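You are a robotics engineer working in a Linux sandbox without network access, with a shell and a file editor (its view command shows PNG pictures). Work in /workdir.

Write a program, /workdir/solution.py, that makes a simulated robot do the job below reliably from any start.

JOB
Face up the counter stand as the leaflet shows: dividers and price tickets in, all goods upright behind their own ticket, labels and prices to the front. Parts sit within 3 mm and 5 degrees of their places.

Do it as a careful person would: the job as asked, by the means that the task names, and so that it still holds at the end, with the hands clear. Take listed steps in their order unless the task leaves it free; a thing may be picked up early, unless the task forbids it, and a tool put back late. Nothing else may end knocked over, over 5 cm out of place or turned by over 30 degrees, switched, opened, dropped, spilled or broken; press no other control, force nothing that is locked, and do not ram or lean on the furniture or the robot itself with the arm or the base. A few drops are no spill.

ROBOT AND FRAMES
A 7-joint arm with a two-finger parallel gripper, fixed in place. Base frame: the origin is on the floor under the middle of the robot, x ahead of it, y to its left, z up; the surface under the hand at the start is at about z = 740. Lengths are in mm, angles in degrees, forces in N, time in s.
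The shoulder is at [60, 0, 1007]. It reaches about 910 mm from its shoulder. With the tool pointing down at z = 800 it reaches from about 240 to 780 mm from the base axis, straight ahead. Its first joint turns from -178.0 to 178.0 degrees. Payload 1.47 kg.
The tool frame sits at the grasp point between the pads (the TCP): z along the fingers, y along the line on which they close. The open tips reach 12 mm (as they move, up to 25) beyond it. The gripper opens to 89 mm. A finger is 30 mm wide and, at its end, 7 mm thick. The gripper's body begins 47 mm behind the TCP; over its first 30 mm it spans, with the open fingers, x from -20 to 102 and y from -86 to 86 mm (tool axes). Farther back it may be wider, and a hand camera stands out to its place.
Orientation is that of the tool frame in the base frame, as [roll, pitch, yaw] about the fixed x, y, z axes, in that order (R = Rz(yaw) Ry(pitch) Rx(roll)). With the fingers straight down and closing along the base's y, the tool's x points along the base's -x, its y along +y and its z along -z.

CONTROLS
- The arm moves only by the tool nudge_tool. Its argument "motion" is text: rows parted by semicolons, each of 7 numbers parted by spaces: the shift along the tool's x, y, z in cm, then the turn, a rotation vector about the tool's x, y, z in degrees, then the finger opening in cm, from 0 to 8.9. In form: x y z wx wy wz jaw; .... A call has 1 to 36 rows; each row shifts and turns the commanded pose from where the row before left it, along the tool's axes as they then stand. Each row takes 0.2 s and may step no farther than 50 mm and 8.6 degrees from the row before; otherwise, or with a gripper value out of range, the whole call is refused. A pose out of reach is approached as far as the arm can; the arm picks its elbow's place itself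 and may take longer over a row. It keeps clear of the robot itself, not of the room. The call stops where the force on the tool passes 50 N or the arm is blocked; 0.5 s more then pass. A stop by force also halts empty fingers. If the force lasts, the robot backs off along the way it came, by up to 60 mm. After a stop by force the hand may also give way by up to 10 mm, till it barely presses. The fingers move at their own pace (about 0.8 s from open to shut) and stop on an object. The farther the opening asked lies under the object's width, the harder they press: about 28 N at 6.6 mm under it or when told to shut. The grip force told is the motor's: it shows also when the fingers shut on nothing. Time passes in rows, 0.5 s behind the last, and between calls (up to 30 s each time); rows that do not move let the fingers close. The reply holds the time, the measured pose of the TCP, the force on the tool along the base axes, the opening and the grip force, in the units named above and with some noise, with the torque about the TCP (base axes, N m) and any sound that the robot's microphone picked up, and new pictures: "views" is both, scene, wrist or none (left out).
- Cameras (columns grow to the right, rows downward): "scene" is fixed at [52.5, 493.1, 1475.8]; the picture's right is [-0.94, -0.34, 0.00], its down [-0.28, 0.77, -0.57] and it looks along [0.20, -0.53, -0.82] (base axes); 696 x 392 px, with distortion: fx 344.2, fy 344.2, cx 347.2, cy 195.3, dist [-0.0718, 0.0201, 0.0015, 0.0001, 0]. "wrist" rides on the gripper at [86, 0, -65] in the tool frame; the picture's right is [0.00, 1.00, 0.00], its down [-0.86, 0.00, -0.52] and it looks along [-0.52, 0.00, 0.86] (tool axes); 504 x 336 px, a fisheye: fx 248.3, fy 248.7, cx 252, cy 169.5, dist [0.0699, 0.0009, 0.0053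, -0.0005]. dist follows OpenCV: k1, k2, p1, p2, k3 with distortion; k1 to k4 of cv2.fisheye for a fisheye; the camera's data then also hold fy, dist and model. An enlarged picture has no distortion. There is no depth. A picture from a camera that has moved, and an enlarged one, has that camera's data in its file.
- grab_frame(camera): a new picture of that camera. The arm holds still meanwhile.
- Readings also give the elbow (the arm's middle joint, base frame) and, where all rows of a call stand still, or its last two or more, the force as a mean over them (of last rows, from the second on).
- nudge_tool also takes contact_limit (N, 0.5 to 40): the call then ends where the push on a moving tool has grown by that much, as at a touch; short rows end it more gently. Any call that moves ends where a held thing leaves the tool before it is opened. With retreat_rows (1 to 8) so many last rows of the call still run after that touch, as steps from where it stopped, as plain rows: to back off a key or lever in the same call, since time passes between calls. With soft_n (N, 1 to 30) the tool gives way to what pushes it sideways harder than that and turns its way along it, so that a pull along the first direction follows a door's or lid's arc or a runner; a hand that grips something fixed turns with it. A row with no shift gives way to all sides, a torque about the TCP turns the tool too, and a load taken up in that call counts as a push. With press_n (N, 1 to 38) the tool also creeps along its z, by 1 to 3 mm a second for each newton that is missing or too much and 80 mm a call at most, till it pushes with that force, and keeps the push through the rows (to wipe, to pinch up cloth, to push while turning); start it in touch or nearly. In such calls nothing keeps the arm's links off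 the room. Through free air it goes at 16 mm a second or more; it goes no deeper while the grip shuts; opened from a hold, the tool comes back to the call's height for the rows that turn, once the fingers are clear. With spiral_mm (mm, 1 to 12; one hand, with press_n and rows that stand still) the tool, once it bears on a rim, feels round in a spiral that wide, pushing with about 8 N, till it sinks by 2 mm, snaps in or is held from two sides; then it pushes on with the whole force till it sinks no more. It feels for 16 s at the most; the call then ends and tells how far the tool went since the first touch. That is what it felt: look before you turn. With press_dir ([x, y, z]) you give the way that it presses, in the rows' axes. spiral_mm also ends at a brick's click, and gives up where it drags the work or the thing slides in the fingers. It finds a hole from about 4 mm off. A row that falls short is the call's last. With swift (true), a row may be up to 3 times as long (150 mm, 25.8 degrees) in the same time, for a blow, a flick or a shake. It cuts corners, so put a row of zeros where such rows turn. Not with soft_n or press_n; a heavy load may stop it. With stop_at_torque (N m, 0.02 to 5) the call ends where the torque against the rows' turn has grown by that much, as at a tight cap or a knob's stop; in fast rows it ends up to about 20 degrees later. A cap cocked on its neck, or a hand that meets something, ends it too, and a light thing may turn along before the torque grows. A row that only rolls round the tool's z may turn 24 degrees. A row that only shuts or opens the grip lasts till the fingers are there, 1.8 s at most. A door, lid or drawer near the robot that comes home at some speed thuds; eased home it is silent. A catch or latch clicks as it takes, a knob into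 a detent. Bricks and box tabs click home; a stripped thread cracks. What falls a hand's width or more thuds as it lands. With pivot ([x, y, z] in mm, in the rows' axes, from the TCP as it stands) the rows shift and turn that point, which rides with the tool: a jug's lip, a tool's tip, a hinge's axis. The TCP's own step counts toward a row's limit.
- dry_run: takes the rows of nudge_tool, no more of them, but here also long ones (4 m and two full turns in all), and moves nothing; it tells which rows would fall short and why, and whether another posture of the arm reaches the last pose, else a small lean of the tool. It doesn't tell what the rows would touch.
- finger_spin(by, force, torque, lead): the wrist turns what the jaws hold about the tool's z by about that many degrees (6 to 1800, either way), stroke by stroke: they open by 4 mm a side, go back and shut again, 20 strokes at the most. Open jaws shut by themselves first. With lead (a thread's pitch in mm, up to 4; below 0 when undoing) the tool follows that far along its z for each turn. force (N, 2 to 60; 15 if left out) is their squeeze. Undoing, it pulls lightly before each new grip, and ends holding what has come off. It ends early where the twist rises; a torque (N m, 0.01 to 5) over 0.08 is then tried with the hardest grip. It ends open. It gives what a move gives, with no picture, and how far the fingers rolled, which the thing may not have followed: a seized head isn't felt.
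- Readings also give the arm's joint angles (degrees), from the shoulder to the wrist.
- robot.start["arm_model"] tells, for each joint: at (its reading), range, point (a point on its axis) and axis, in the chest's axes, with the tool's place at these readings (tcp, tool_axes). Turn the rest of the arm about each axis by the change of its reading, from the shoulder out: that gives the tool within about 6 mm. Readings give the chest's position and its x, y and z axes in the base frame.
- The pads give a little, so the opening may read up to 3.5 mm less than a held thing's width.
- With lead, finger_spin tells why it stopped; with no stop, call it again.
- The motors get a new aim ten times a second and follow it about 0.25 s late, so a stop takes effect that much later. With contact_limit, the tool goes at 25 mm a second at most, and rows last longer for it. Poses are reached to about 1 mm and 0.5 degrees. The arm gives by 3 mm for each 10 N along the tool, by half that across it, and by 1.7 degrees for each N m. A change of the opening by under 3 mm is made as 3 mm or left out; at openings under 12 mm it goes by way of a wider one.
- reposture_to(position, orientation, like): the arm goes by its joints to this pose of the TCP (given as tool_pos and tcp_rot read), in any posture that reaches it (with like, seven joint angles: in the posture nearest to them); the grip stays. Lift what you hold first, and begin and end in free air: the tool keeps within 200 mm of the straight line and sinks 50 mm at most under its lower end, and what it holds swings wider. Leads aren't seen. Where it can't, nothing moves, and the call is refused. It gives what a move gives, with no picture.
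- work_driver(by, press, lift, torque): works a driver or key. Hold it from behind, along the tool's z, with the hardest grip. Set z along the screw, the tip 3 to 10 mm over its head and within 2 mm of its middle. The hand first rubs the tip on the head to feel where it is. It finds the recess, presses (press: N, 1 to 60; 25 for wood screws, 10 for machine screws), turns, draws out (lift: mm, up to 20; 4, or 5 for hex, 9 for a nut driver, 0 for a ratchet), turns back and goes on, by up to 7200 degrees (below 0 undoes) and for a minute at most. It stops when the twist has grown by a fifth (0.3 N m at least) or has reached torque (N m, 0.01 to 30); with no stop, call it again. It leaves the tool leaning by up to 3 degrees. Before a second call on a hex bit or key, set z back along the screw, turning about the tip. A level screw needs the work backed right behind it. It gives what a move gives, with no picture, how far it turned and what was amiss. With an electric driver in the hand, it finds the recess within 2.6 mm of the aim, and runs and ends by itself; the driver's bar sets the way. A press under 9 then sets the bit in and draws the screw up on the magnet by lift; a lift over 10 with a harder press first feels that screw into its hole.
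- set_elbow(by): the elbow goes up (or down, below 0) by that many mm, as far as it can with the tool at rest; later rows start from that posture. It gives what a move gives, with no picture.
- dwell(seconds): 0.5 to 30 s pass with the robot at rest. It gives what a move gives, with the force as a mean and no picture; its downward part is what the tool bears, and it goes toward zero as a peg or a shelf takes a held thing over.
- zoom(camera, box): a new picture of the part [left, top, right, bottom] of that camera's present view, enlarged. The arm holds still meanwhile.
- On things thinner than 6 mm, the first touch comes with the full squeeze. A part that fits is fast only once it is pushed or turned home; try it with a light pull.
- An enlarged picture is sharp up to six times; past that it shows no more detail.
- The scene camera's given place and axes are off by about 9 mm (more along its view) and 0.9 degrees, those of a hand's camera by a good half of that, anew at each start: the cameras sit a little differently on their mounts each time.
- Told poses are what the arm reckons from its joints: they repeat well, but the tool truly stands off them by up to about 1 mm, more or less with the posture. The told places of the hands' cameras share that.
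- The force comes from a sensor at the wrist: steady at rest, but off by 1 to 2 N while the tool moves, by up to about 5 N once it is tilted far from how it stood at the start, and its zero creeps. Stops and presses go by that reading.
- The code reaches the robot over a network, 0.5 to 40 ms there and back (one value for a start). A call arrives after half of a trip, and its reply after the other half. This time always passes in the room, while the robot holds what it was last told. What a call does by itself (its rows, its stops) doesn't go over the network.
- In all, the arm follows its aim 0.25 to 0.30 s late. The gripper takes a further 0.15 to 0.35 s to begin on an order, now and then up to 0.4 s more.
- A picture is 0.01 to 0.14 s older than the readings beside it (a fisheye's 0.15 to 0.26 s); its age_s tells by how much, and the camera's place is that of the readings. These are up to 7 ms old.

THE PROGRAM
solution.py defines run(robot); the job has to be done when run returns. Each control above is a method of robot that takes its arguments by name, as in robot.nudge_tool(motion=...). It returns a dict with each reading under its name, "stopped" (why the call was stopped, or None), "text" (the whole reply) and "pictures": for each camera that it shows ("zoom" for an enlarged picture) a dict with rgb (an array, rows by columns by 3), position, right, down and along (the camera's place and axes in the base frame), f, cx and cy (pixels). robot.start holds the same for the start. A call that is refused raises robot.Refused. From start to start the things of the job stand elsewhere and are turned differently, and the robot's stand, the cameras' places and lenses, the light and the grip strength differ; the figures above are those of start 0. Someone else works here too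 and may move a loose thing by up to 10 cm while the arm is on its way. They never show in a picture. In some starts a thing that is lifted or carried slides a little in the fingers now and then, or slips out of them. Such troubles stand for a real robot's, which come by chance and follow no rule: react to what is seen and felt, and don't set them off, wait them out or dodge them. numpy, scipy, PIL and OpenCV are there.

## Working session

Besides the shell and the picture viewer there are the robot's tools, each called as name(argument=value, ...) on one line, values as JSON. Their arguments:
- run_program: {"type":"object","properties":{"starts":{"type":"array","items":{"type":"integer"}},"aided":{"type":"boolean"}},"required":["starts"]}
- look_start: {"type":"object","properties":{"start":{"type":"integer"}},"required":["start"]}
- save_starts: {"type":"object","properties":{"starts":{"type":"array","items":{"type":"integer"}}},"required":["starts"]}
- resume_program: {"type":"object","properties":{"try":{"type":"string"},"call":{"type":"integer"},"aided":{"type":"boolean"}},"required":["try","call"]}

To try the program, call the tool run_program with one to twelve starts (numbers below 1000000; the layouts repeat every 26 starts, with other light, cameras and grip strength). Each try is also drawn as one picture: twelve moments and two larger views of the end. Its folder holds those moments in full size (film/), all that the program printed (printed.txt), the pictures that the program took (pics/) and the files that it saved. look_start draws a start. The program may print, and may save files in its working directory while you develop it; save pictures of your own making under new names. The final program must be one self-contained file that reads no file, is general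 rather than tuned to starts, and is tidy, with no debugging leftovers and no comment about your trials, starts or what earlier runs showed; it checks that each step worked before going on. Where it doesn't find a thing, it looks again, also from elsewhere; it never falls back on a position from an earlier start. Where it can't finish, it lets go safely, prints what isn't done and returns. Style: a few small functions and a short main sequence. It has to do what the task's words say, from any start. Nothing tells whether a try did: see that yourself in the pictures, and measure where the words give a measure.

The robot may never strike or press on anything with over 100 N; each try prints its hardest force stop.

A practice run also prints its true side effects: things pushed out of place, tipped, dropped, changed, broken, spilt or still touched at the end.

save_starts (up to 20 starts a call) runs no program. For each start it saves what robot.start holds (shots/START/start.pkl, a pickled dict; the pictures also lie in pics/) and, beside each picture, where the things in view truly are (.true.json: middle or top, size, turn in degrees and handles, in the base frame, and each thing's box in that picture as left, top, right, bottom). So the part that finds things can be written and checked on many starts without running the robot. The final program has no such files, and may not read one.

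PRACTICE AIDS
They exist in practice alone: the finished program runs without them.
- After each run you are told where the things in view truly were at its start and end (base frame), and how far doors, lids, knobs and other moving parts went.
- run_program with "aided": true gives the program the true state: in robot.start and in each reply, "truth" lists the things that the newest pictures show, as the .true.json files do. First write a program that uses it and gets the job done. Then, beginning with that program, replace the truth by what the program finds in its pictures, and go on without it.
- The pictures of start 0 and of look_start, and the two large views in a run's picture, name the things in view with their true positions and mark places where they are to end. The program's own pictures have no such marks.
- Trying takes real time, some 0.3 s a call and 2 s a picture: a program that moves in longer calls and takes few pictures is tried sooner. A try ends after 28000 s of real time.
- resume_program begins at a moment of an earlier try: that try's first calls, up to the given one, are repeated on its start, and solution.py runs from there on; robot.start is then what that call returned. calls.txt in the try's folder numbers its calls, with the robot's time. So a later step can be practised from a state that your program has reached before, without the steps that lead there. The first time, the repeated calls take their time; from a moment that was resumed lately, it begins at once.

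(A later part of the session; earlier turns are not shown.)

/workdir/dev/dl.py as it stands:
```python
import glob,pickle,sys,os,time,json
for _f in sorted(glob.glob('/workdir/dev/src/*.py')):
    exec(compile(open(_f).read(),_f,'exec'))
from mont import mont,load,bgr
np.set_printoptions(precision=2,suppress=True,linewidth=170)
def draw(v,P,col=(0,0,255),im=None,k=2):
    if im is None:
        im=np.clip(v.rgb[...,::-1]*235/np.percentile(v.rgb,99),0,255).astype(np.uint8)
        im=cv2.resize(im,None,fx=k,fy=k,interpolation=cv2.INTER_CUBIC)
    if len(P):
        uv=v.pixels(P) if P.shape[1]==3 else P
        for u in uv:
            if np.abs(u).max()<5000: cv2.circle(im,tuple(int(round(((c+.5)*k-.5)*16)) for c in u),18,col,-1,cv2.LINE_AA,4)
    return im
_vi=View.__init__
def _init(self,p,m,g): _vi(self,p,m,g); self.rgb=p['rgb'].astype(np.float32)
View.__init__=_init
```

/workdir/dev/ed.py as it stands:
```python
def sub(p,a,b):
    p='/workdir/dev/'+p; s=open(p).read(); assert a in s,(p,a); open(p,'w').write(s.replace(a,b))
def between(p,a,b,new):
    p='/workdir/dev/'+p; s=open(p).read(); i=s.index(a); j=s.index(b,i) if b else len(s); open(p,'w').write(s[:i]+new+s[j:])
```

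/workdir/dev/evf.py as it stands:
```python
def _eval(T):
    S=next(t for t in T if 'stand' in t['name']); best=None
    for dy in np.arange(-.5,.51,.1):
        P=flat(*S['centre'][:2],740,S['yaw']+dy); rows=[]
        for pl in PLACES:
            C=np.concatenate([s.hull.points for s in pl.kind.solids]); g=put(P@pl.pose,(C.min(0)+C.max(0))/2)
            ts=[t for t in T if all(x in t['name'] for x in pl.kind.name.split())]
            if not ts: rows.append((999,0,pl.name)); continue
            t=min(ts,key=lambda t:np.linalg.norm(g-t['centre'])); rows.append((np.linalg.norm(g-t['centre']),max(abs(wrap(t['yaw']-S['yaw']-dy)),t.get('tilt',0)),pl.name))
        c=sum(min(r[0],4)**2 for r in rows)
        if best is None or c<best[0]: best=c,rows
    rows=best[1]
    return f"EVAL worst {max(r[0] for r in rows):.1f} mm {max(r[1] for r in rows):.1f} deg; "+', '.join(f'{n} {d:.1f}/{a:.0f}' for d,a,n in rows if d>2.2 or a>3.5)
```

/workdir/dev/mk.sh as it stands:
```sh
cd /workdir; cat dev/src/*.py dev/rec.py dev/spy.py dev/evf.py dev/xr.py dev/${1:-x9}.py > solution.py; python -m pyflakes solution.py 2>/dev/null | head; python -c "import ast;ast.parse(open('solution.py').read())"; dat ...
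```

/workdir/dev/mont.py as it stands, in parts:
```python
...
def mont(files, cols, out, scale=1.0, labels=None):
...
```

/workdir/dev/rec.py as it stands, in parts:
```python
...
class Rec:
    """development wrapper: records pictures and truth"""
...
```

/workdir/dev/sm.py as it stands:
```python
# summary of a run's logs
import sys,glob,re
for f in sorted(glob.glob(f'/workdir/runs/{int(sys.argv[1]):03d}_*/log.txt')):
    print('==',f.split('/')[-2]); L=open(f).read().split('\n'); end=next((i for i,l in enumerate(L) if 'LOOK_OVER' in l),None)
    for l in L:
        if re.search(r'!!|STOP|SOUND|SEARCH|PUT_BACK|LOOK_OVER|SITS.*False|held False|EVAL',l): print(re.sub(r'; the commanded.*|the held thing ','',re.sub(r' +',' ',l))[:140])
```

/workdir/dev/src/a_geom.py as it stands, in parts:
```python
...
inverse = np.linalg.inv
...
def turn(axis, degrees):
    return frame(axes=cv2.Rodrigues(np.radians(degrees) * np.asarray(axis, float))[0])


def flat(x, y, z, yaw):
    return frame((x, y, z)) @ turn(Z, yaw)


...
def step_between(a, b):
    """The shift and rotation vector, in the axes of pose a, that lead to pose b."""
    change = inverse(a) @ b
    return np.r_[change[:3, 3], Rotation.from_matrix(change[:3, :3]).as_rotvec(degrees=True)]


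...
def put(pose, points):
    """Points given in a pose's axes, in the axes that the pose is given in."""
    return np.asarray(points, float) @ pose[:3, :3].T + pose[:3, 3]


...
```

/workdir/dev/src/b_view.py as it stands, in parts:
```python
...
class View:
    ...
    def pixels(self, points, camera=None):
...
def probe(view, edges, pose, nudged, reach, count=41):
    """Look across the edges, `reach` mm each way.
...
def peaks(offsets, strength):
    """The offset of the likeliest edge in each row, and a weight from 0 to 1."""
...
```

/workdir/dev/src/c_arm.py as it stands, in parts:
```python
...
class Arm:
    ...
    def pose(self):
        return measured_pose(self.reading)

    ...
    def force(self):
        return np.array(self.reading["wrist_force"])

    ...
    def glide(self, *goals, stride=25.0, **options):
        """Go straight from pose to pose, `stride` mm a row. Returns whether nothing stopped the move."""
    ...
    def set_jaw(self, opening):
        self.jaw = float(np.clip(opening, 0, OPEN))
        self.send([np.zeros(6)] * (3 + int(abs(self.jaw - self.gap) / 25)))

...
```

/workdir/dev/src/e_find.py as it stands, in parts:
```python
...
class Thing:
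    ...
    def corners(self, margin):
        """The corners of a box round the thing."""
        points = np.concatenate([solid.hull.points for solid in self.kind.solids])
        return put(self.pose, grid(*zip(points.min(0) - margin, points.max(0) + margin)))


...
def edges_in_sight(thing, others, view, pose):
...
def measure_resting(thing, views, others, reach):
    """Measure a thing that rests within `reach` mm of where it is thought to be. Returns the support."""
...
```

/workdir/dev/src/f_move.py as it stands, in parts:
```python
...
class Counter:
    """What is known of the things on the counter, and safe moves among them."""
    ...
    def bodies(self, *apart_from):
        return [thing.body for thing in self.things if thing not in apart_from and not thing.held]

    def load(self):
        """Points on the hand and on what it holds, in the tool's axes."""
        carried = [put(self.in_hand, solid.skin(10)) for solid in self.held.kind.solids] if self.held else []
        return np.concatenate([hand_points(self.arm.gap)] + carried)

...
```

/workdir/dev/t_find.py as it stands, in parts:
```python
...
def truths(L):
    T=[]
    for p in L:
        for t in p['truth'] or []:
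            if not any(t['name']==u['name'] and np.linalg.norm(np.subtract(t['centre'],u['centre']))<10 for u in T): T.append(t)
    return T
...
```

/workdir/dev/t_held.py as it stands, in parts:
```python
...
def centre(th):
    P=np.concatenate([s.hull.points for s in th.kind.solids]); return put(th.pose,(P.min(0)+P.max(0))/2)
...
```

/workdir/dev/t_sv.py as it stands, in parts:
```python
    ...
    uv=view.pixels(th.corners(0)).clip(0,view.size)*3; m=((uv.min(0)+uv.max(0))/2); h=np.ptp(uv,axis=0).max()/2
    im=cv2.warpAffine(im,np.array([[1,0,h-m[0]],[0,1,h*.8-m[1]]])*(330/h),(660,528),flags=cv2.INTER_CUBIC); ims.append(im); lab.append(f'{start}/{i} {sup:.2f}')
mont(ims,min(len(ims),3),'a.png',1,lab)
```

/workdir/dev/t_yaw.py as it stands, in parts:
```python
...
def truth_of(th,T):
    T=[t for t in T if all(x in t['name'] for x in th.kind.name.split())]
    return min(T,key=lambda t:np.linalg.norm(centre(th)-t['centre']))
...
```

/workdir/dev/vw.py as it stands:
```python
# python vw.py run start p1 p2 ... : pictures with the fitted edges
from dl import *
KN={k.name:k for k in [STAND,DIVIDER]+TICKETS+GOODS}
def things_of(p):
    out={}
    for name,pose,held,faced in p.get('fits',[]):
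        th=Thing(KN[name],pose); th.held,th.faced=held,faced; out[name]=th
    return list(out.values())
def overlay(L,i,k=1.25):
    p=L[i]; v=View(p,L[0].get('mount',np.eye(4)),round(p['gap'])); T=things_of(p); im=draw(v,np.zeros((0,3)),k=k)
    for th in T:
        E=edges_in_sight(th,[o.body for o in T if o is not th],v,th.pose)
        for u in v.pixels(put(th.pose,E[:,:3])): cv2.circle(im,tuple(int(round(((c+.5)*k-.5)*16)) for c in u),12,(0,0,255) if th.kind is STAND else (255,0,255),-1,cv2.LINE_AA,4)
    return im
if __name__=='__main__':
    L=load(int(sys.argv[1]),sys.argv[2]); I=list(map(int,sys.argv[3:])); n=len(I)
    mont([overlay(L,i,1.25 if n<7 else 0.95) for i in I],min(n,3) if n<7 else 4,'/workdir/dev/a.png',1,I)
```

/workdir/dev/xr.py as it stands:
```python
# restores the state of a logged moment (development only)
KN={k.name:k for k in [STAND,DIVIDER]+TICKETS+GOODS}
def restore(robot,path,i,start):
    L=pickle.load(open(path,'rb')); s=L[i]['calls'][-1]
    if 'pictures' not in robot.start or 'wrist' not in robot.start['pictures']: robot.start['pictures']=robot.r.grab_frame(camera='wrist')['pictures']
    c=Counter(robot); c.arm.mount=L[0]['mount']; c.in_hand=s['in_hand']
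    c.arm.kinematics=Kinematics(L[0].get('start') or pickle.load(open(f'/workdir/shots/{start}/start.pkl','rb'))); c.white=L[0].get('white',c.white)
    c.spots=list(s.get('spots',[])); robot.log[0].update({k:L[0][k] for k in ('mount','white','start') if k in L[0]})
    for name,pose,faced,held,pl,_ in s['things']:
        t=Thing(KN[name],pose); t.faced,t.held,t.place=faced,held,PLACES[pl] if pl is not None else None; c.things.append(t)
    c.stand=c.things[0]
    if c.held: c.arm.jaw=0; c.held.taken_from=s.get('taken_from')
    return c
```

```bash
cd /workdir/dev; export OMP_NUM_THREADS=1 OPENBLAS_NUM_THREADS=1; python vw.py 39 73 34 35 36 37 38 39; python - <<'E'
from t_yaw import *
L=load(39,73)
for i in (34,35,36,38):
    S=[t for t in L[i]['truth'] if 'stand' in t['name']][0]; P=flat(*S['centre'][:2],740,S['yaw'])
    print(i,[(put(inverse(P),t['centre']).round(1).tolist(),t['yaw']-S['yaw'],t['tilt'],t['size']) for t in L[i]['truth'] if 'divider' in t['name']])
L=load(39,2)
for i in list(range(14,30))+list(range(118,136)):
    print(i,L[i]['call'],[(t['centre'],t['yaw'],t['tilt']) for t in L[i]['truth'] if 'stand' in t['name']],[(t['centre'][:2],t['yaw']) for t in L[i]['truth'] if 'salt price' in t['name']])
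E
```

```text
34 [([65.8, -0.4, 190.0], 0.0, 3, [4.0, 138.0, 85.0]), ([-0.6, 6.4, 54.0], 0.0, 0, [4.0, 138.0, 85.0]), ([-68.5, 6.1, 54.0], -1.0, 0, [4.0, 138.0, 85.0])]
35 [([66.5, 0.3, 110.0], 0.0, 3, [4.0, 138.0, 85.0]), ([-0.6, 6.4, 54.0], 0.0, 0, [4.0, 138.0, 85.0]), ([-68.5, 6.1, 54.0], -1.0, 0, [4.0, 138.0, 85.0])]
36 [([67.2, 2.4, 61.0], 0.0, 5, [4.0, 138.0, 85.0]), ([-0.6, 6.4, 54.0], 0.0, 0, [4.0, 138.0, 85.0]), ([-68.5, 6.1, 54.0], -1.0, 0, [4.0, 138.0, 85.0])]
38 [([67.2, 2.4, 61.0], 0.0, 5, [4.0, 138.0, 85.0]), ([-0.6, 6.4, 54.0], 0.0, 0, [4.0, 138.0, 85.0]), ([-68.5, 6.1, 54.0], -1.0, 0, [4.0, 138.0, 85.0])]
14 54 [([512.0, 554.0, 802.0], 31.0, 0)] [([398.0, 394.0], -45.0)]
15 60 [([512.0, 554.0, 802.0], 31.0, 0)] [([398.0, 394.0], -45.0)]
16 71 [([511.0, 558.0, 802.0], 28.0, 0)] [([398.0, 394.0], -45.0)]
17 75 [([511.0, 558.0, 802.0], 28.0, 0)] [([398.0, 394.0], -45.0)]
18 80 [([511.0, 558.0, 802.0], 28.0, 0)] [([398.0, 394.0], -45.0)]
19 92 [([508.0, 563.0, 802.0], 25.0, 0)] [([398.0, 394.0], -45.0)]
20 97 [([508.0, 563.0, 802.0], 25.0, 0)] [([398.0, 394.0], -45.0)]
21 100 [([508.0, 563.0, 802.0], 25.0, 0)] [([398.0, 394.0], -45.0)]
22 112 [([507.0, 567.0, 802.0], 22.0, 0)] [([398.0, 394.0], -45.0)]
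23 116 [([507.0, 567.0, 802.0], 22.0, 0)] [([398.0, 394.0], -45.0)]
24 121 [([507.0, 567.0, 802.0], 22.0, 0)] [([398.0, 394.0], -45.0)]
25 132 [([507.0, 572.0, 802.0], 19.0, 0)] [([398.0, 394.0], -45.0)]
26 136 [([507.0, 572.0, 802.0], 19.0, 0)] [([398.0, 394.0], -45.0)]
27 141 [([507.0, 572.0, 802.0], 19.0, 0)] [([398.0, 394.0], -45.0)]
28 153 [([503.0, 578.0, 802.0], 15.0, 0)] [([398.0, 394.0], -45.0)]
29 158 [([503.0, 578.0, 802.0], 15.0, 0)] [([398.0, 394.0], -45.0)]
118 577 [([503.0, 578.0, 802.0], 15.0, 0)] [([621.0, 532.0], 15.0)]
119 582 [([503.0, 578.0, 802.0], 15.0, 0)] [([621.0, 532.0], 15.0)]
120 589 [([503.0, 578.0, 802.0], 15.0, 0)] [([621.0, 532.0], 15.0)]
121 601 [([503.0, 578.0, 802.0], 15.0, 0)] [([621.0, 532.0], 15.0)]
122 605 [([503.0, 578.0, 802.0], 15.0, 0)] [([621.0, 532.0], 15.0)]
123 610 [([503.0, 578.0, 802.0], 15.0, 0)] [([621.0, 532.0], 15.0)]
124 616 [([503.0, 578.0, 802.0], 15.0, 0)] [([621.0, 532.0], 15.0)]
125 620 [([503.0, 578.0, 802.0], 15.0, 0)] [([621.0, 532.0], 15.0)]
126 624 [([503.0, 578.0, 802.0], 15.0, 0)] [([621.0, 532.0], 15.0)]
127 628 [([503.0, 578.0, 802.0], 15.0, 0)] [([621.0, 532.0], 15.0)]
128 632 [([503.0, 578.0, 802.0], 15.0, 0)] [([621.0, 532.0], 15.0)]
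129 636 [([503.0, 578.0, 802.0], 15.0, 0)] [([621.0, 532.0], 15.0)]
130 641 [([503.0, 578.0, 802.0], 15.0, 0)] [([621.0, 532.0], 15.0)]
131 644 [([503.0, 578.0, 802.0], 15.0, 0)] [([621.0, 532.0], 15.0)]
132 650 [([503.0, 578.0, 802.0], 15.0, 0)] [([621.0, 532.0], 15.0)]
133 655 [([503.0, 578.0, 802.0], 15.0, 0)] [([621.0, 532.0], 15.0)]
134 659 [([503.0, 578.0, 802.0], 15.0, 0)] [([621.0, 532.0], 15.0)]
135 662 [([503.0, 578.0, 802.0], 15.0, 0)] [([621.0, 532.0], 15.0)]
```

View /workdir/dev/a.png

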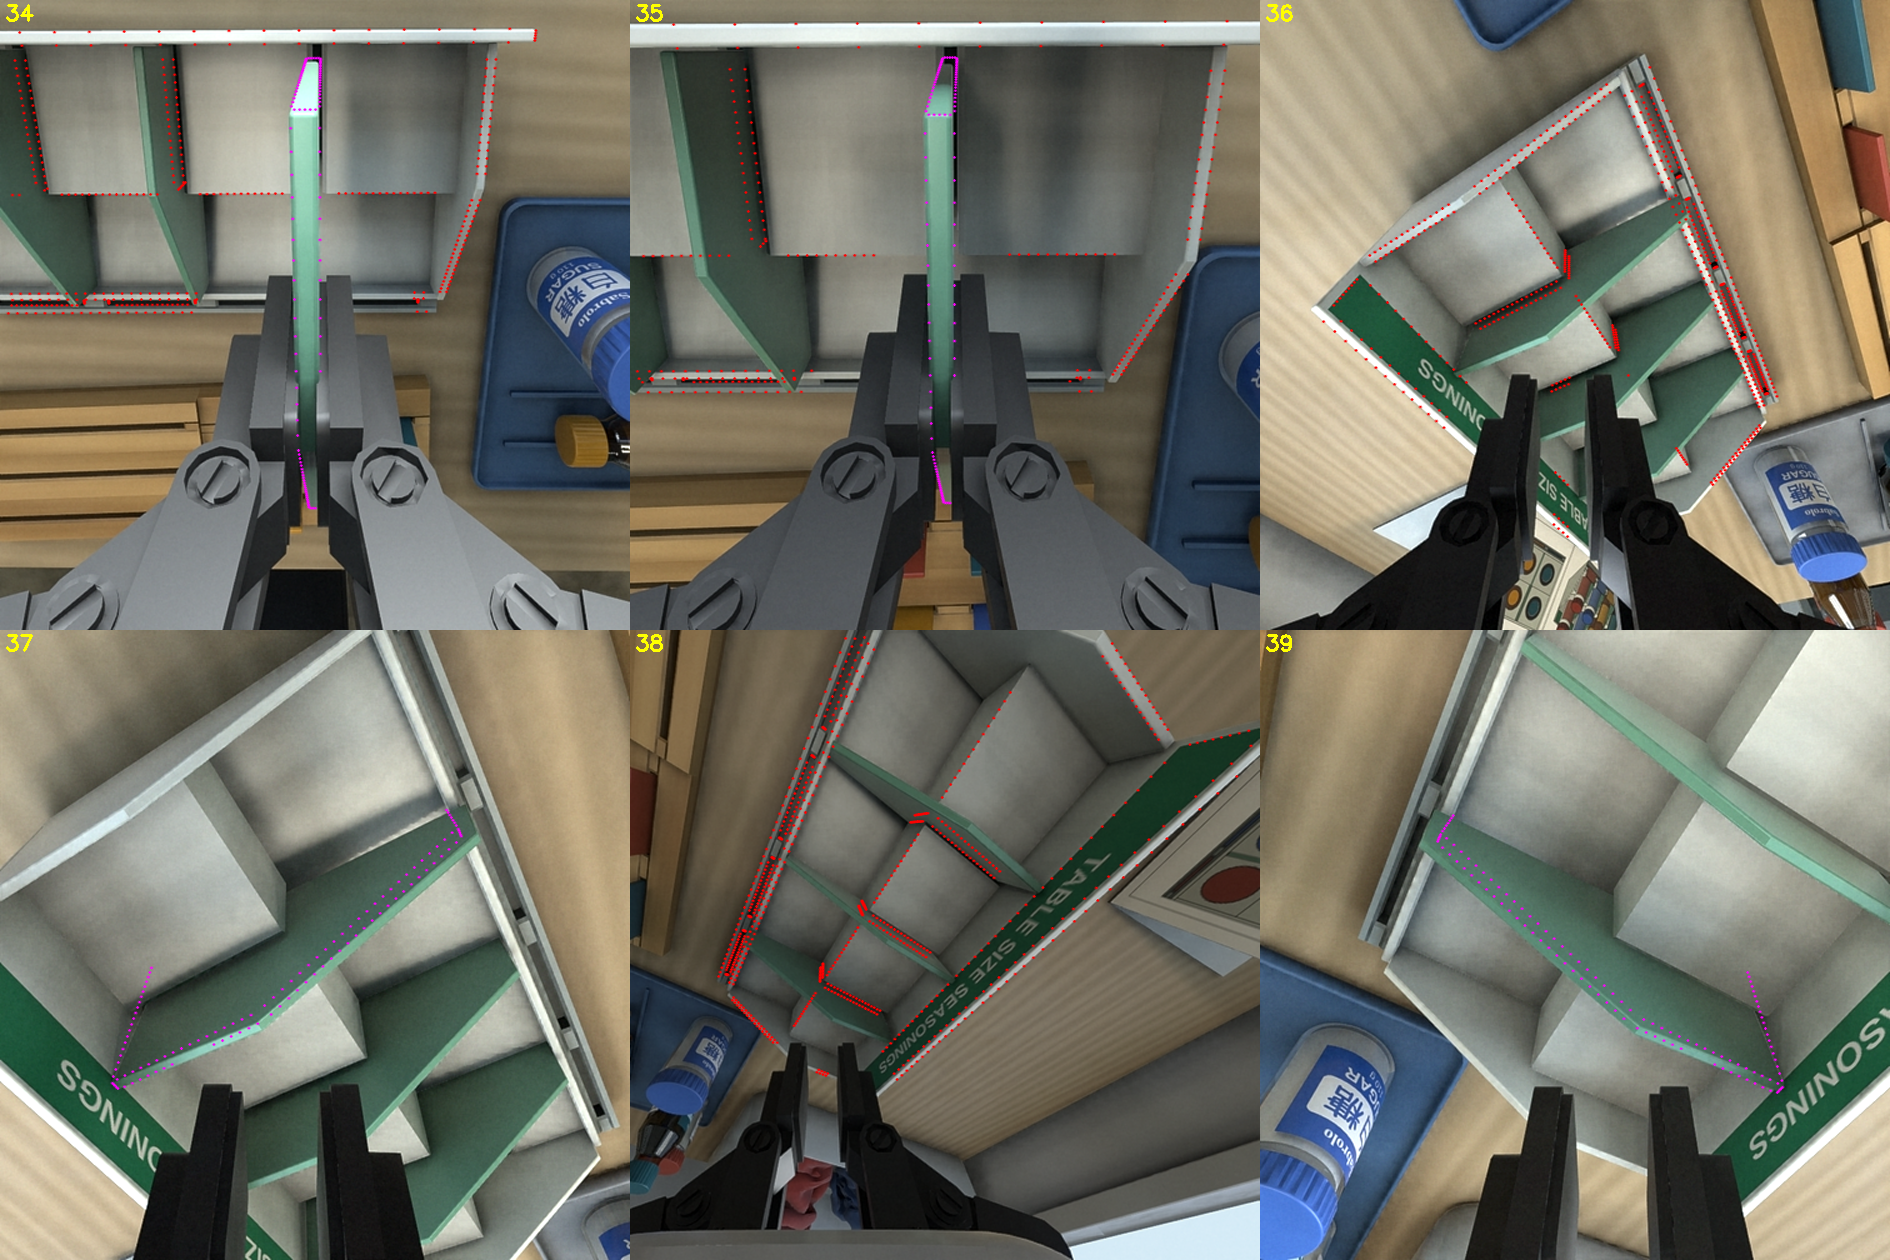

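```bash
cd /workdir; sed -n 58,72p runs/039_start2/calls.txt | cut -c1-200; cat > dev/xa.py <<'E'
def run(robot):
    robot=Rec(robot); _R[0]=robot
    c=restore(robot,'/workdir/runs/039_start2/log.pkl',15,2); arm=c.arm; stand=c.stand
    rel=inverse(stand.pose)@arm.pose; print(rel.round(1))
    arm.set_jaw(0); P=stand.pose
    for a in range(2,27,4):
        arm.glide(P@turn(Z,-a)@rel,stride=4)
        r=robot.grab_frame(camera='wrist'); t=[t for t in robot.tr if 'stand' in t['name']][0]
        print(a,arm.force@P[:3,:3],np.array(arm.reading['wrist_torque']).round(2).tolist(),arm.reading['finger_gap'],step_between(P@turn(Z,-a)@rel,arm.pose),t['centre'],t['yaw'],t['tilt'],arm.reading['stopped'])
E
sh dev/mk.sh xa
```

```text
58 107.2 s reposture_to
59 108.2 s nudge_tool
60 108.2 s zoom
61 112.1 s nudge_tool
62 114.0 s nudge_tool
63 116.2 s nudge_tool
64 117.7 s nudge_tool
65 119.7 s nudge_tool
66 121.5 s nudge_tool
67 122.8 s reposture_to
68 125.0 s reposture_to
69 127.3 s reposture_to
70 128.3 s nudge_tool
71 128.3 s zoom
72 130.7 s reposture_to
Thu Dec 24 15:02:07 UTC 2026
```

resume_program(try="039_start2", call=62, aided=true)

```text
start 2: the program crashed; ended at 114 s after 1 calls; force stops 0; side effects: none; picture: runs/040_start2/film.png
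truly, at the start (base frame, mm): counter stand middle [512.0, 554.0, 802.0], turned 31.0 degrees; lane divider middle [268.0, 431.0, 787.0], turned 45.0 degrees; lane divider middle [293.0, 456.0, 787.0], turned 45.0 degrees; lane divider middle [319.0, 482.0, 787.0], turned 45.0 degrees; soy sauce price ticket middle [450.0, 342.0, 764.0], turned -45.0 degrees; small soy sauce bottle middle [156.0, 651.0, 767.0], turned 45.0 degrees; small soy sauce bottle middle [674.0, 274.0, 819.0], turned 123.0 degrees; vinegar price ticket middle [356.0, 351.0, 764.0], turned -45.0 degrees; small vinegar bottle middle [223.0, 725.0, 819.0], turned -120.0 degrees; small vinegar bottle middle [597.0, 210.0, 767.0], turned -137.0 degrees; sugar price ticket middle [408.0, 299.0, 764.0], turned -45.0 degrees; small sugar jar middle [282.0, 665.0, 795.0], turned 15.0 degrees; small sugar jar middle [617.0, 335.0, 795.0], turned 173.0 degrees; salt price ticket middle [398.0, 394.0, 764.0], turned -45.0 degrees; small salt jar middle [163.0, 784.0, 795.0], turned 85.0 degrees; small salt jar middle [731.0, 212.0, 795.0], turned -102.0 degrees
truly, at the end (base frame, mm): counter stand middle [512.0, 554.0, 802.0], turned 31.0 degrees; lane divider middle [268.0, 431.0, 787.0], turned 45.0 degrees; lane divider middle [293.0, 456.0, 787.0], turned 45.0 degrees; lane divider middle [319.0, 482.0, 787.0], turned 45.0 degrees; soy sauce price ticket middle [450.0, 342.0, 764.0], turned -45.0 degrees; small soy sauce bottle middle [156.0, 651.0, 767.0], turned 45.0 degrees; small soy sauce bottle middle [674.0, 274.0, 819.0], turned 123.0 degrees; vinegar price ticket middle [356.0, 351.0, 764.0], turned -45.0 degrees; small vinegar bottle middle [223.0, 725.0, 819.0], turned -120.0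 degrees; small vinegar bottle middle [597.0, 210.0, 767.0], turned -137.0 degrees; small sugar jar middle [282.0, 665.0, 795.0], turned 15.0 degrees; salt price ticket middle [398.0, 394.0, 764.0], turned -45.0 degrees; small salt jar middle [163.0, 784.0, 795.0], turned 85.0 degrees; small salt jar middle [731.0, 212.0, 795.0], turned -102.0 degrees; slotted block middle [346.0, 403.0, 750.0], turned -45.0 degrees; grey goods tray middle [187.0, 689.0, 746.0], turned -45.0 degrees
Traceback (most recent call last):
  File "solution.py", line 1720, in run
    c=restore(robot,'/workdir/runs/039_start2/log.pkl',15,2); arm=c.arm; stand=c.stand
  File "solution.py", line 1712, in restore
    c.spots=list(s.get('spots',[])); robot.log[0].update({k:L[0][k] for k in ('mount','white','start') if k in L[0]})
                                     ~~~~~~~~~^^^
IndexError: list index out of range
```

```bash
cd /workdir; python - <<'E'
import sys; sys.path.insert(0,'dev')
from ed import *
sub('xr.py',"robot.start['pictures']=robot.r.grab_frame(camera='wrist')['pictures']","robot.start['pictures']=robot.grab_frame(camera='wrist')['pictures']")
sub('xr.py',"c.stand=c.things[0]","c.stand=c.things[0]; c.home=c.stand.pose\n    for t,x in zip(c.things,s['things']): t.views=[c.arm.wide]*bool(x[5] and t.place)")
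E
sh dev/mk.sh xa
```

```text
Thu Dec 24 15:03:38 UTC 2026
```

resume_program(try="039_start2", call=62, aided=true)

```text
start 2: the program ran to its end; ended at 127 s after 16 calls; force stops 0; side effects: fu stand is still touched; picture: runs/041_start2/film.png
truly, at the start (base frame, mm): counter stand middle [512.0, 554.0, 802.0], turned 31.0 degrees; lane divider middle [268.0, 431.0, 787.0], turned 45.0 degrees; lane divider middle [293.0, 456.0, 787.0], turned 45.0 degrees; lane divider middle [319.0, 482.0, 787.0], turned 45.0 degrees; soy sauce price ticket middle [450.0, 342.0, 764.0], turned -45.0 degrees; small soy sauce bottle middle [156.0, 651.0, 767.0], turned 45.0 degrees; small soy sauce bottle middle [674.0, 274.0, 819.0], turned 123.0 degrees; vinegar price ticket middle [356.0, 351.0, 764.0], turned -45.0 degrees; small vinegar bottle middle [223.0, 725.0, 819.0], turned -120.0 degrees; small vinegar bottle middle [597.0, 210.0, 767.0], turned -137.0 degrees; sugar price ticket middle [408.0, 299.0, 764.0], turned -45.0 degrees; small sugar jar middle [282.0, 665.0, 795.0], turned 15.0 degrees; small sugar jar middle [617.0, 335.0, 795.0], turned 173.0 degrees; salt price ticket middle [398.0, 394.0, 764.0], turned -45.0 degrees; small salt jar middle [163.0, 784.0, 795.0], turned 85.0 degrees; small salt jar middle [731.0, 212.0, 795.0], turned -102.0 degrees
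truly, at the end (base frame, mm): counter stand middle [515.0, 579.0, 802.0], turned 15.0 degrees; lane divider middle [268.0, 431.0, 787.0], turned 45.0 degrees; lane divider middle [293.0, 456.0, 787.0], turned 45.0 degrees; lane divider middle [319.0, 482.0, 787.0], turned 45.0 degrees; small soy sauce bottle middle [156.0, 651.0, 767.0], turned 45.0 degrees; small soy sauce bottle middle [674.0, 274.0, 819.0], turned 123.0 degrees; vinegar price ticket middle [356.0, 351.0, 764.0], turned -45.0 degrees; small vinegar bottle middle [223.0, 725.0, 819.0], turned -120.0 degrees; sugar price ticket middle [408.0, 299.0, 764.0], turned -45.0 degrees; small sugar jar middle [282.0, 665.0, 795.0], turned 15.0 degrees; small sugar jar middle [617.0, 335.0, 795.0], turned 173.0 degrees; salt price ticket middle [398.0, 394.0, 764.0], turned -45.0 degrees; small salt jar middle [163.0, 784.0, 795.0], turned 85.0 degrees; small salt jar middle [731.0, 212.0, 795.0], turned -102.0 degrees; slotted block middle [346.0, 403.0, 750.0], turned -45.0 degrees; grey goods tray middle [187.0, 689.0, 746.0], turned -45.0 degrees
[[  -0.     1.    -0.  -137.4]
 [   1.     0.    -0.    38.6]
 [  -0.    -0.    -1.    90.5]
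 [   0.     0.     0.     1. ]]
2 [-5.4 -4.9  2.1] [-0.11, 0.1, 0.36] 4.0 [-2.9 -1.5  0.3  0.2 -0.  -1. ] [511.0, 555.0, 802.0] 31.0 0 None
6 [-4.7 -1.6 -0.2] [-0.1, 0.08, 0.6] 4.3 [ 2.9 -0.3  0.7  0.1  0.2 -0.7] [510.0, 561.0, 802.0] 27.0 0 None
10 [-5.5 -1.6 -0.3] [0.08, 0.24, 0.62] 5.9 [ 0.2 -1.5  0.8  0.  -0.3  0.1] [510.0, 563.0, 802.0] 25.0 0 None
14 [-5.9  0.  -0.4] [0.14, 0.26, 0.66] 6.5 [ 1.7 -0.7  0.3  0.   0.1 -0.3] [510.0, 568.0, 802.0] 22.0 0 None
18 [-6.4  2.2 -0.2] [-0.23, 0.09, 0.63] 7.8 [ 0.5 -0.7  0.2  0.   0.   0.2] [511.0, 571.0, 802.0] 20.0 0 None
22 [-6.2  1.6 -0.2] [0.1, 0.15, 0.62] 8.4 [-0.3  0.5  0.1  0.2  0.  -0.1] [514.0, 575.0, 802.0] 18.0 0 None
26 [-5.6  1.2 -0.3] [-0.09, 0.17, 0.61] 9.3 [-0.1  0.3 -0.3 -0.2  0.1 -0.2] [515.0, 579.0, 802.0] 15.0 0 None
```

```bash
cd /workdir; sed -n 218,270p runs/039_start2/log.txt | cut -c1-150; python dev/sm.py 39 | grep -v "out of reach\|no grip" | tail -32
```

```text
  1089 #682  p139    lower 0.0 off [-0.2 -0.1 -2.3] [ 0.3 -0.   0.3] F [-0.6  0.   2. ] 
  1102 #690  p140    measure salt jar True 0.70  err [ 0.1 -0.7 -1.1] yaw -0.0 tilt 0.0/0
  1108 #694  p141    measure salt jar True 0.68 0.71  err [ 0.2 -0.6 -1. ] yaw -0.0 tilt 0.0/0
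  1108 #694  p141    measure salt jar True 0.81 0.80 faced err [ 0.1 -0.7 -1. ] yaw -0.2 tilt 0.0/0
  1108 #694  p141  PLAN back salt jar direct lean 32 side 45 tipz 72
  1116 #700  p142    measure salt jar True 0.98 0.83 faced err [ 0.3 -0.8 -1.1] yaw -0.4 tilt 0.0/0
  1121 #702  p142    lower 0.0 off [ 0.7  0.3 -0.4] [ 0.1  0.  -0.1] F [-0.8  0.3 -0.3] 
  1124 #704  p143    held 0.96 gap 49.9 slid [-0.4  0.5  0.7 -0.3 -0.2  0. ] err [ 0.1 -1.1 -1.2] yaw -0.4 tilt 0.3/0
  1127 #707  p144    held 0.93 gap 49.9 slid [-0.3  0.3  0.6 -0.4 -0.3  0.1] err [ 0.5 -0.9 -1.1] yaw -0.6 tilt 0.4/0
  1135 #712  p145    held 0.88 gap 49.9 slid [-0.1  0.7 -0.  -0.5 -0.4  0.4] err [ 0.5 -1.2 -0.3] yaw 0.1 tilt 0.1/0
  1135 #712  p145    stand 0.84 err [-0.3 -1.6 -0.4] yaw -0.5 tilt 0.0/0
  1141 #714  p145    lower 0.0 off [-0.2 -0.2 -0.3] [-0.   0.3 -0. ] F [-0.7  0.4 -2. ] 
  1141 #715  p146    held 0.90 gap 49.9 slid [-0.4  0.4  0.4 -0.5 -0.4  0.1] err [ 0.8 -1.5 -1.3] yaw -0.3 tilt 0.3/1
  1141 #715  p146    stand 0.81 err [ 0.1 -1.8 -0.4] yaw -0.6 tilt 0.0/0
  1144 #717  p146    lower 0.0 off [ 1.2  0.4 -2.2] [-0.2  0.4  0. ] F [-0.5  0.8  2. ] 
  1156 #724  p147    stand 0.89 err [ 0.4 -1.2 -0.4] yaw -0.4 tilt 0.0/0
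  1156 #725  p148    measure salt jar True 0.78  err [-0.3 -2.3 -1. ] yaw 0.6 tilt 0.0/0
  1156 #725  p148    measure salt jar True 0.97 faced err [-0.3 -2.1 -1.1] yaw 0.2 tilt 0.0/0
  1156 #725  p148  SITS back salt jar False [-1.4 -2.  -0.1  0.  -0.  -0.4]
  1156 #725  p148  !! plan the place is out of reach 
  1167 #732  p149    stand 0.67 err [ 1.2 -1.8 -0.4] yaw -0.5 tilt 0.0/0
  1173 #734  p149    lower 0.0 off [0.6 0.2 0.1] [ 0.3  0.2 -0. ] F [-0.5  0.5 -0.7] 
  1188 #743  p150    stand 0.86 err [ 0.5 -1.8 -0.4] yaw -0.6 tilt 0.0/0
  1190 #745  p151    stand 0.85 err [ 0.4 -1.1 -0.4] yaw -0.4 tilt 0.0/0
  1190 #746  p152    measure salt jar True 0.88  err [-0.1 -2.3 -1.1] yaw 0.2 tilt 0.0/0
  1190 #746  p152    measure salt jar True 0.97 faced err [-0.1 -2.2 -1.1] yaw 0.2 tilt 0.0/0
  1190 #746  p152  SITS back salt jar False [-1.3 -2.3 -0.1  0.  -0.  -0.3]
  1190 #746  p152  !! plan the place is out of reach 
  1200 #753  p153    stand 0.63 err [ 1.  -1.7 -0.4] yaw -0.5 tilt 0.0/0
  1206 #755  p153    lower 0.0 off [-0.3 -0.5 -0.7] [-0.   0.  -0.1] F [-0.5  0.6 -0.7] 
  1221 #764  p154    stand 0.81 err [ 0.7 -2.1 -0.4] yaw -0.6 tilt 0.0/0
  1226 #768  p155    stand 0.86 err [ 0.2 -1.2 -0.4] yaw -0.5 tilt 0.0/0
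  1226 #769  p156    measure salt jar True 0.89  err [-0.1 -2.3 -1.1] yaw 0.2 tilt 0.0/0
  1226 #769  p156    measure salt jar True 0.99 faced err [-0.  -2.  -1.1] yaw -0.1 tilt 0.0/0
  1226 #769  p156  SITS back salt jar False [-1.  -1.9 -0.1  0.   0.  -0.7]
  1226 #769  p156  !! plan the place is out of reach 
  1236 #776  p157    stand 0.64 err [ 0.9 -2.2 -0.4] yaw -0.5 tilt 0.0/0
  1242 #778  p157    lower 0.0 off [0.1 0.4 0.1] [ 0.3  0.2 -0.4] F [-0.4  0.4 -0.6] 
  1258 #788  p158    stand 0.81 err [ 0.5 -2.1 -0.4] yaw -0.6 tilt 0.0/0
  1261 #791  p159    stand 0.90 err [ 0.4 -1.1 -0.4] yaw -0.4 tilt 0.0/0
  1261 #792  p160    measure salt jar True 0.88  err [ 0.1 -1.8 -1.1] yaw -0.1 tilt 0.0/0
  1261 #792  p160    measure salt jar True 0.97 faced err [ 0.1 -1.8 -1.1] yaw 0.2 tilt 0.0/0
  1261 #792  p160  SITS back salt jar False [-1.1 -1.8 -0.1  0.   0.  -0.4]
  1261 #792  p160  !! plan the place is out of reach 
  1272 #799  p161    stand 0.60 err [ 0.9 -1.5 -0.4] yaw -0.5 tilt 0.0/0
  1278 #801  p161    lower 0.0 off [-0.6 -0.6 -0.6] [-0.   0.1  0.2] F [-0.3  0.4 -0.7] 
  1293 #811  p162    stand 0.47 err [-0.6 -5.3 -0.4] yaw -2.6 tilt 0.0/0
  1296 #814  p163    stand 0.88 err [-0.  -1.3 -0.4] yaw -0.6 tilt 0.0/0
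  1296 #815  p164    measure salt jar True 0.84  err [-0.1 -2.1 -1.1] yaw 0.0 tilt 0.0/0
  1296 #815  p164    measure salt jar True 0.96 faced err [-0.1 -2.  -1.1] yaw -0.3 tilt 0.0/0
  1296 #815  p164  SITS back salt jar True [-1.  -1.6 -0.1  0.   0.  -0.7]
  1303 #820  p165    measure sugar jar True 0.75  err [ 0.6 -0.8 -1.3] yaw -15.0 tilt 0.0/0
  1310 #826  p166    measure sugar jar True 0.74 0.72  err [ 0.6 -0.8 -1.3] yaw -15.0 tilt 0.0/0
 752 #489 p100 SEARCHED vinegar ticket [(array([356., 351., 763.]), np.True_)]
 1156 #725 p148 SITS back salt jar False [-1.4 -2. -0.1 0. -0. -0.4]
 1190 #746 p152 SITS back salt jar False [-1.3 -2.3 -0.1 0. -0. -0.3]
 1226 #769 p156 SITS back salt jar False [-1. -1.9 -0.1 0. 0. -0.7]
 1261 #792 p160 SITS back salt jar False [-1.1 -1.8 -0.1 0. 0. -0.4]
 1343 #847 p170 PUT_BACK None
 1343 #847 p170 !! take the sugar jar slid too far in the fingers 
 2045 #1280 p257 LOOK_OVER []
 2045 #1280 p257 EVAL worst 1.6 mm 2.6 deg; 
== 039_start73
 2 #1 p1 !! survey no clear way 
 271 #170 p39 !! inspect the divider is not where it was 0.28
 1260 #847 p183 STOP nudge_tool stopped in row 3: left the tool
 1262 #848 p183 !! take the vinegar bottle slipped out 0.73
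 1817 #1189 p247 LOOK_OVER ['divider 3']
 2361 #1561 p327 !! inspect the divider is not where it was 0.03 0.03 0.03
 2378 #1574 p329 !! inspect the divider is not where it was 0.03 0.03 0.05
 2436 #1614 p337 LOOK_OVER ['divider 3']
 3022 #2016 p423 LOOK_OVER ['divider 3']
 3022 #2016 p423 EVAL worst 7.2 mm 5.0 deg; divider 3 7.2/5
== 039_start78
 491 #310 p67 STOP nudge_tool stopped in row 14: left the tool
 491 #310 p67 !! leave a move was stopped: stopped in row 14: left the tool
 542 #343 p74 SEARCHED salt ticket [(array([363., 107., 764.]), np.True_)]
 590 #371 p80 !! leave the salt ticket met something on its way in 
 1281 #793 p164 LOOK_OVER []
 1281 #793 p164 EVAL worst 1.6 mm 1.8 deg; 
== 039_start98
 780 #508 p108 STOP nudge_tool stopped in row 8: left the tool
 782 #509 p108 !! take the sugar jar slipped out 0.86
 1147 #738 p154 LOOK_OVER []
 1147 #738 p154 EVAL worst 1.9 mm 1.6 deg; 
```

```bash
cd /workdir/dev; export OMP_NUM_THREADS=1 OPENBLAS_NUM_THREADS=1; cat > t_mv.py <<'E'
# python t_mv.py "[(run,start,p),...]": replays `measure` and draws found / missed edges
from t_yaw import *
ims=[]; lab=[]; cache={}
for run,start,i in eval(sys.argv[1]):
    if (run,start) not in cache: cache.clear(); cache[run,start]=load(run,start)
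    L=cache[run,start]
    k=[s['name'] for s in L[i]['calls']].index('measure'); c,name,(th,view,reach),kw=restore(L,i,k)
    others=c.bodies(th); sup=measure_resting(th,[view],others,reach); t=truth_of(th,L[i]['truth'])
    print(start,i,th.kind.name,round(sup,2),(centre(th)-t['centre'])@turn(Z,t['yaw'])[:3,:3],np.degrees(np.arccos(th.pose[2,2])).round(1),t['tilt'])
    E=edges_in_sight(th,others,view,th.pose); off,s,sh=probe(view,E,th.pose,np.array([th.pose]),0.8); miss,w=peaks(off,s); ok=(w>.25)&(abs(miss)<off[:,-1]*.5)
    im=draw(view,put(th.pose,E[ok,:3]),(255,0,255),k=3); draw(view,put(th.pose,E[~ok,:3]),(0,0,255),im,k=3)
    uv=view.pixels(th.corners(0)).clip(0,view.size)*3; m=((uv.min(0)+uv.max(0))/2); h=np.ptp(uv,axis=0).max()/2
    im=cv2.warpAffine(im,np.array([[1,0,h-m[0]],[0,1,h-m[1]]])*(300/h),(600,600),flags=cv2.INTER_CUBIC); ims.append(im); lab.append(f'{start}/{i} {sup:.2f}')
mont(ims,min(len(ims),3),'a.png',1,lab)
E
grep -h -B1 "SITS divider" ../runs/03[269]*/log.txt | grep "measure divider" | awk '{print $7}' | sort | tr '\n' ' '; echo; grep -n "measure sugar ticket\|measure vinegar ticket" ../runs/039_start2/log.txt | cut -c1-140;  python t_mv.py "[(39,2,38),(39,2,46),(39,73,37)]"
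```

```text
0.54 0.56 0.76 0.82 0.83 0.83 0.83 0.83 0.84 0.84 0.84 0.85 0.85 0.85 0.85 0.85 0.85 0.85 0.86 0.86 0.86 0.86 0.86 0.86 0.87 0.87 0.87 0.87 0.87 0.87 0.88 0.88 0.88 0.89 0.89 0.89 
96:   487 #313  p63     measure sugar ticket False 0.16  err [  76.7 -495.6   -0. ] yaw -155.5 tilt 0.0/0
97:   493 #318  p64     measure sugar ticket False 0.00  err [  76.7 -495.6   -0. ] yaw -155.5 tilt 0.0/0
99:   527 #338  p68     measure sugar ticket False 0.07 0.17 0.15  err [ 222.9 -698.7   -0. ] yaw -2.4 tilt 0.0/0
100:   536 #344  p69     measure sugar ticket False 0.06 0.06 0.07  err [ 222.9 -698.7   -0. ] yaw -2.4 tilt 0.0/0
102:   546 #350  p70     measure sugar ticket False 0.14 0.14 0.14  err [ 220.1 -716.    -0. ] yaw 3.2 tilt 0.0/0
103:   555 #356  p71     measure sugar ticket False 0.09 0.08 0.07  err [ 220.1 -716.    -0. ] yaw 3.2 tilt 0.0/0
105:   562 #361  p72     measure sugar ticket False 0.01 0.01 0.01  err [ 238.2 -686.4    0. ] yaw -42.1 tilt 0.0/0
106:   570 #366  p73     measure sugar ticket False 0.06 0.02 0.14  err [ 238.2 -686.4    0. ] yaw -42.1 tilt 0.0/0
108:   595 #383  p77     measure sugar ticket True 0.78 0.81 0.83  err [ 0.2  0.6 -0.1] yaw 179.6 tilt 0.0/0
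109:   601 #387  p78     measure sugar ticket True 0.68 0.90 0.87 0.58 0.70 0.72  err [ 0.1  0.6 -0.6] yaw 179.8 tilt 2.4/0
110:   601 #387  p78     measure sugar ticket True 0.76 0.79 0.81 0.66 0.68 0.68 faced err [ 0.1  0.6 -0.6] yaw -0.2 tilt 2.4/0
112:   611 #393  p79     measure sugar ticket True 0.81 0.78 0.77  err [-0.   0.7 -0.6] yaw -0.1 tilt 2.4/0
113:   611 #393  p79     measure sugar ticket True 0.76 0.73 0.73 faced err [ 0.1  0.7 -0.6] yaw -0.1 tilt 2.4/0
115:   624 #401  p80     measure sugar ticket True 0.89 1.00 0.98 0.72 0.72 0.68 faced err [-0.2  0.7 -0.7] yaw 0.1 tilt 2.4/0
126:   671 #430  p86     measure sugar ticket True 1.00 1.00 1.00  err [ 0.8 -0.2 -1.1] yaw 0.4 tilt 0.5/0
127:   671 #430  p86     measure sugar ticket True 1.00 1.00 1.00 faced err [ 0.6 -0.2 -1.3] yaw 0.4 tilt 0.4/0
129:   678 #435  p87     measure vinegar ticket False 0.20  err [-360.4 -273.4   -0.1] yaw 149.6 tilt 0.0/0
130:   684 #441  p88     measure vinegar ticket False 0.18  err [-360.4 -273.4   -0.1] yaw 149.6 tilt 0.0/0
132:   708 #457  p92     measure vinegar ticket False 0.00 0.00 0.00  err [-252.9 -347.5    0. ] yaw 90.6 tilt 0.0/0
133:   715 #462  p93     measure vinegar ticket False 0.03 0.04 0.04  err [-252.9 -347.5    0. ] yaw 90.6 tilt 0.0/0
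135:   718 #465  p94     measure vinegar ticket False 0.25 0.07 0.11  err [-352.2 -268.8    0. ] yaw -39.4 tilt 0.0/0
136:   723 #469  p95     measure vinegar ticket False 0.27 0.29 0.37  err [-352.2 -268.8    0. ] yaw -39.4 tilt 0.0/0
138:   746 #485  p99     measure vinegar ticket True 0.78 0.80 0.80  err [ 0.5  1.1 -0.1] yaw 179.6 tilt 0.0/0
139:   752 #489  p100    measure vinegar ticket True 1.00 0.94 0.90 0.62 0.64 0.68  err [ 1.1  1.2 -0.5] yaw 179.7 tilt 0.0/0
140:   752 #489  p100    measure vinegar ticket True 0.79 0.82 0.82 0.66 0.67 0.72 faced err [ 1.1  1.  -0.6] yaw -0.1 tilt 0.0/0
142:   763 #495  p101    measure vinegar ticket True 0.59 0.74 0.72  err [ 3.1  1.8 -0.8] yaw -0.4 tilt 2.0/0
143:   763 #495  p101    measure vinegar ticket True 0.67 0.67 0.70 faced err [ 3.1  1.8 -0.8] yaw -0.4 tilt 2.0/0
145:   771 #501  p102    measure vinegar ticket True 0.91 0.65 0.84 0.62 0.70 0.70 faced err [ 0.7  1.  -0.7] yaw -0.3 tilt 2.0/0
156:   810 #527  p108    measure vinegar ticket True 1.00 1.00 0.96  err [ 2.1 -0.  -0.3] yaw 0.4 tilt 0.8/0
157:   810 #527  p108    measure vinegar ticket True 1.00 1.00 1.00 faced err [ 1.8 -0.  -0.6] yaw 0.3 tilt 0.7/0
2 38 divider 0.54 [-0.8 -1.7 -2.5] 1.0 0
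2 46 divider 0.56 [-0.1 -1.2 -2.2] 0.6 0
73 37 divider 0.26 [-2.8  0.9 -2.6] 4.6 5
```

View /workdir/dev/a.png

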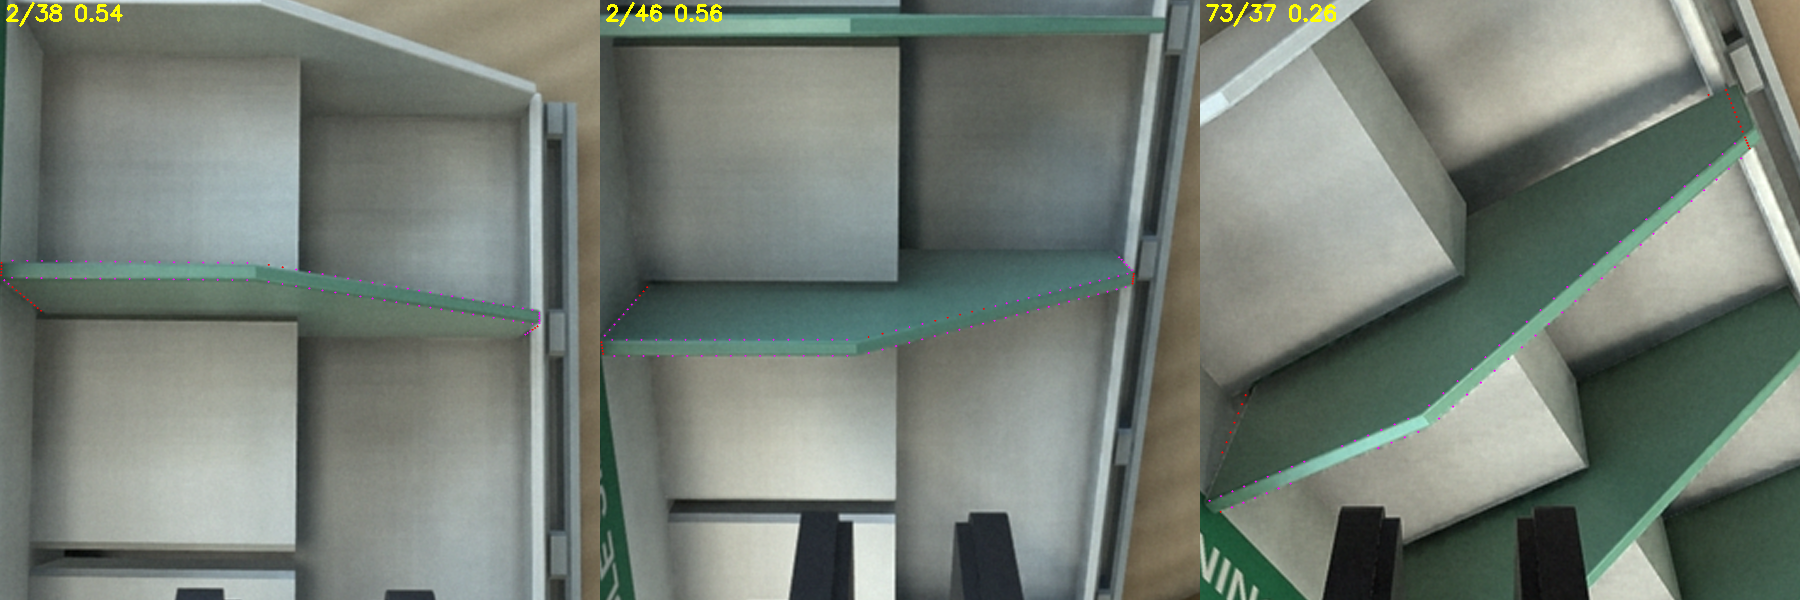

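```bash
cd /workdir/dev; python - <<'E'
import json,glob,collections
from t_yaw import *
names=collections.Counter()
for f in glob.glob('/workdir/shots/*/pics/*.true.json'):
    d=json.load(open(f)); d=d['things'] if isinstance(d,dict) else d
    for t in d: names[t['name']]+=1
print(names)
for run,start in ((39,2),(39,98)):
    L=load(run,start); T=truths(L[:14]); print([(t['name'],t['centre'],t['size'],t['yaw']) for t in T if not any(w in t['name'] for w in ('ticket','jar','bottle','divider'))])
    print([(n,p[:2,3].round().tolist()) for n,p in L[0]['survey']])
    ims=[np.clip(L[i]['rgb'][...,::-1],0,255).astype(np.uint8) for i in range(2,6)]
    globals().setdefault('A',[]).extend(ims)
mont(A,4,'a.png',0.95,list(range(8)))
E
```

```text
Counter({'lane divider': 210, 'small soy sauce bottle': 140, 'small vinegar bottle': 140, 'small sugar jar': 140, 'small salt jar': 140, 'counter stand': 70, 'soy sauce price ticket': 70, 'vinegar price ticket': 70, 'sugar price ticket': 70, 'salt price ticket': 70})Traceback (most recent call last):
  File "<stdin>", line 9, in <module>
NameError: name 'truths' is not defined
```

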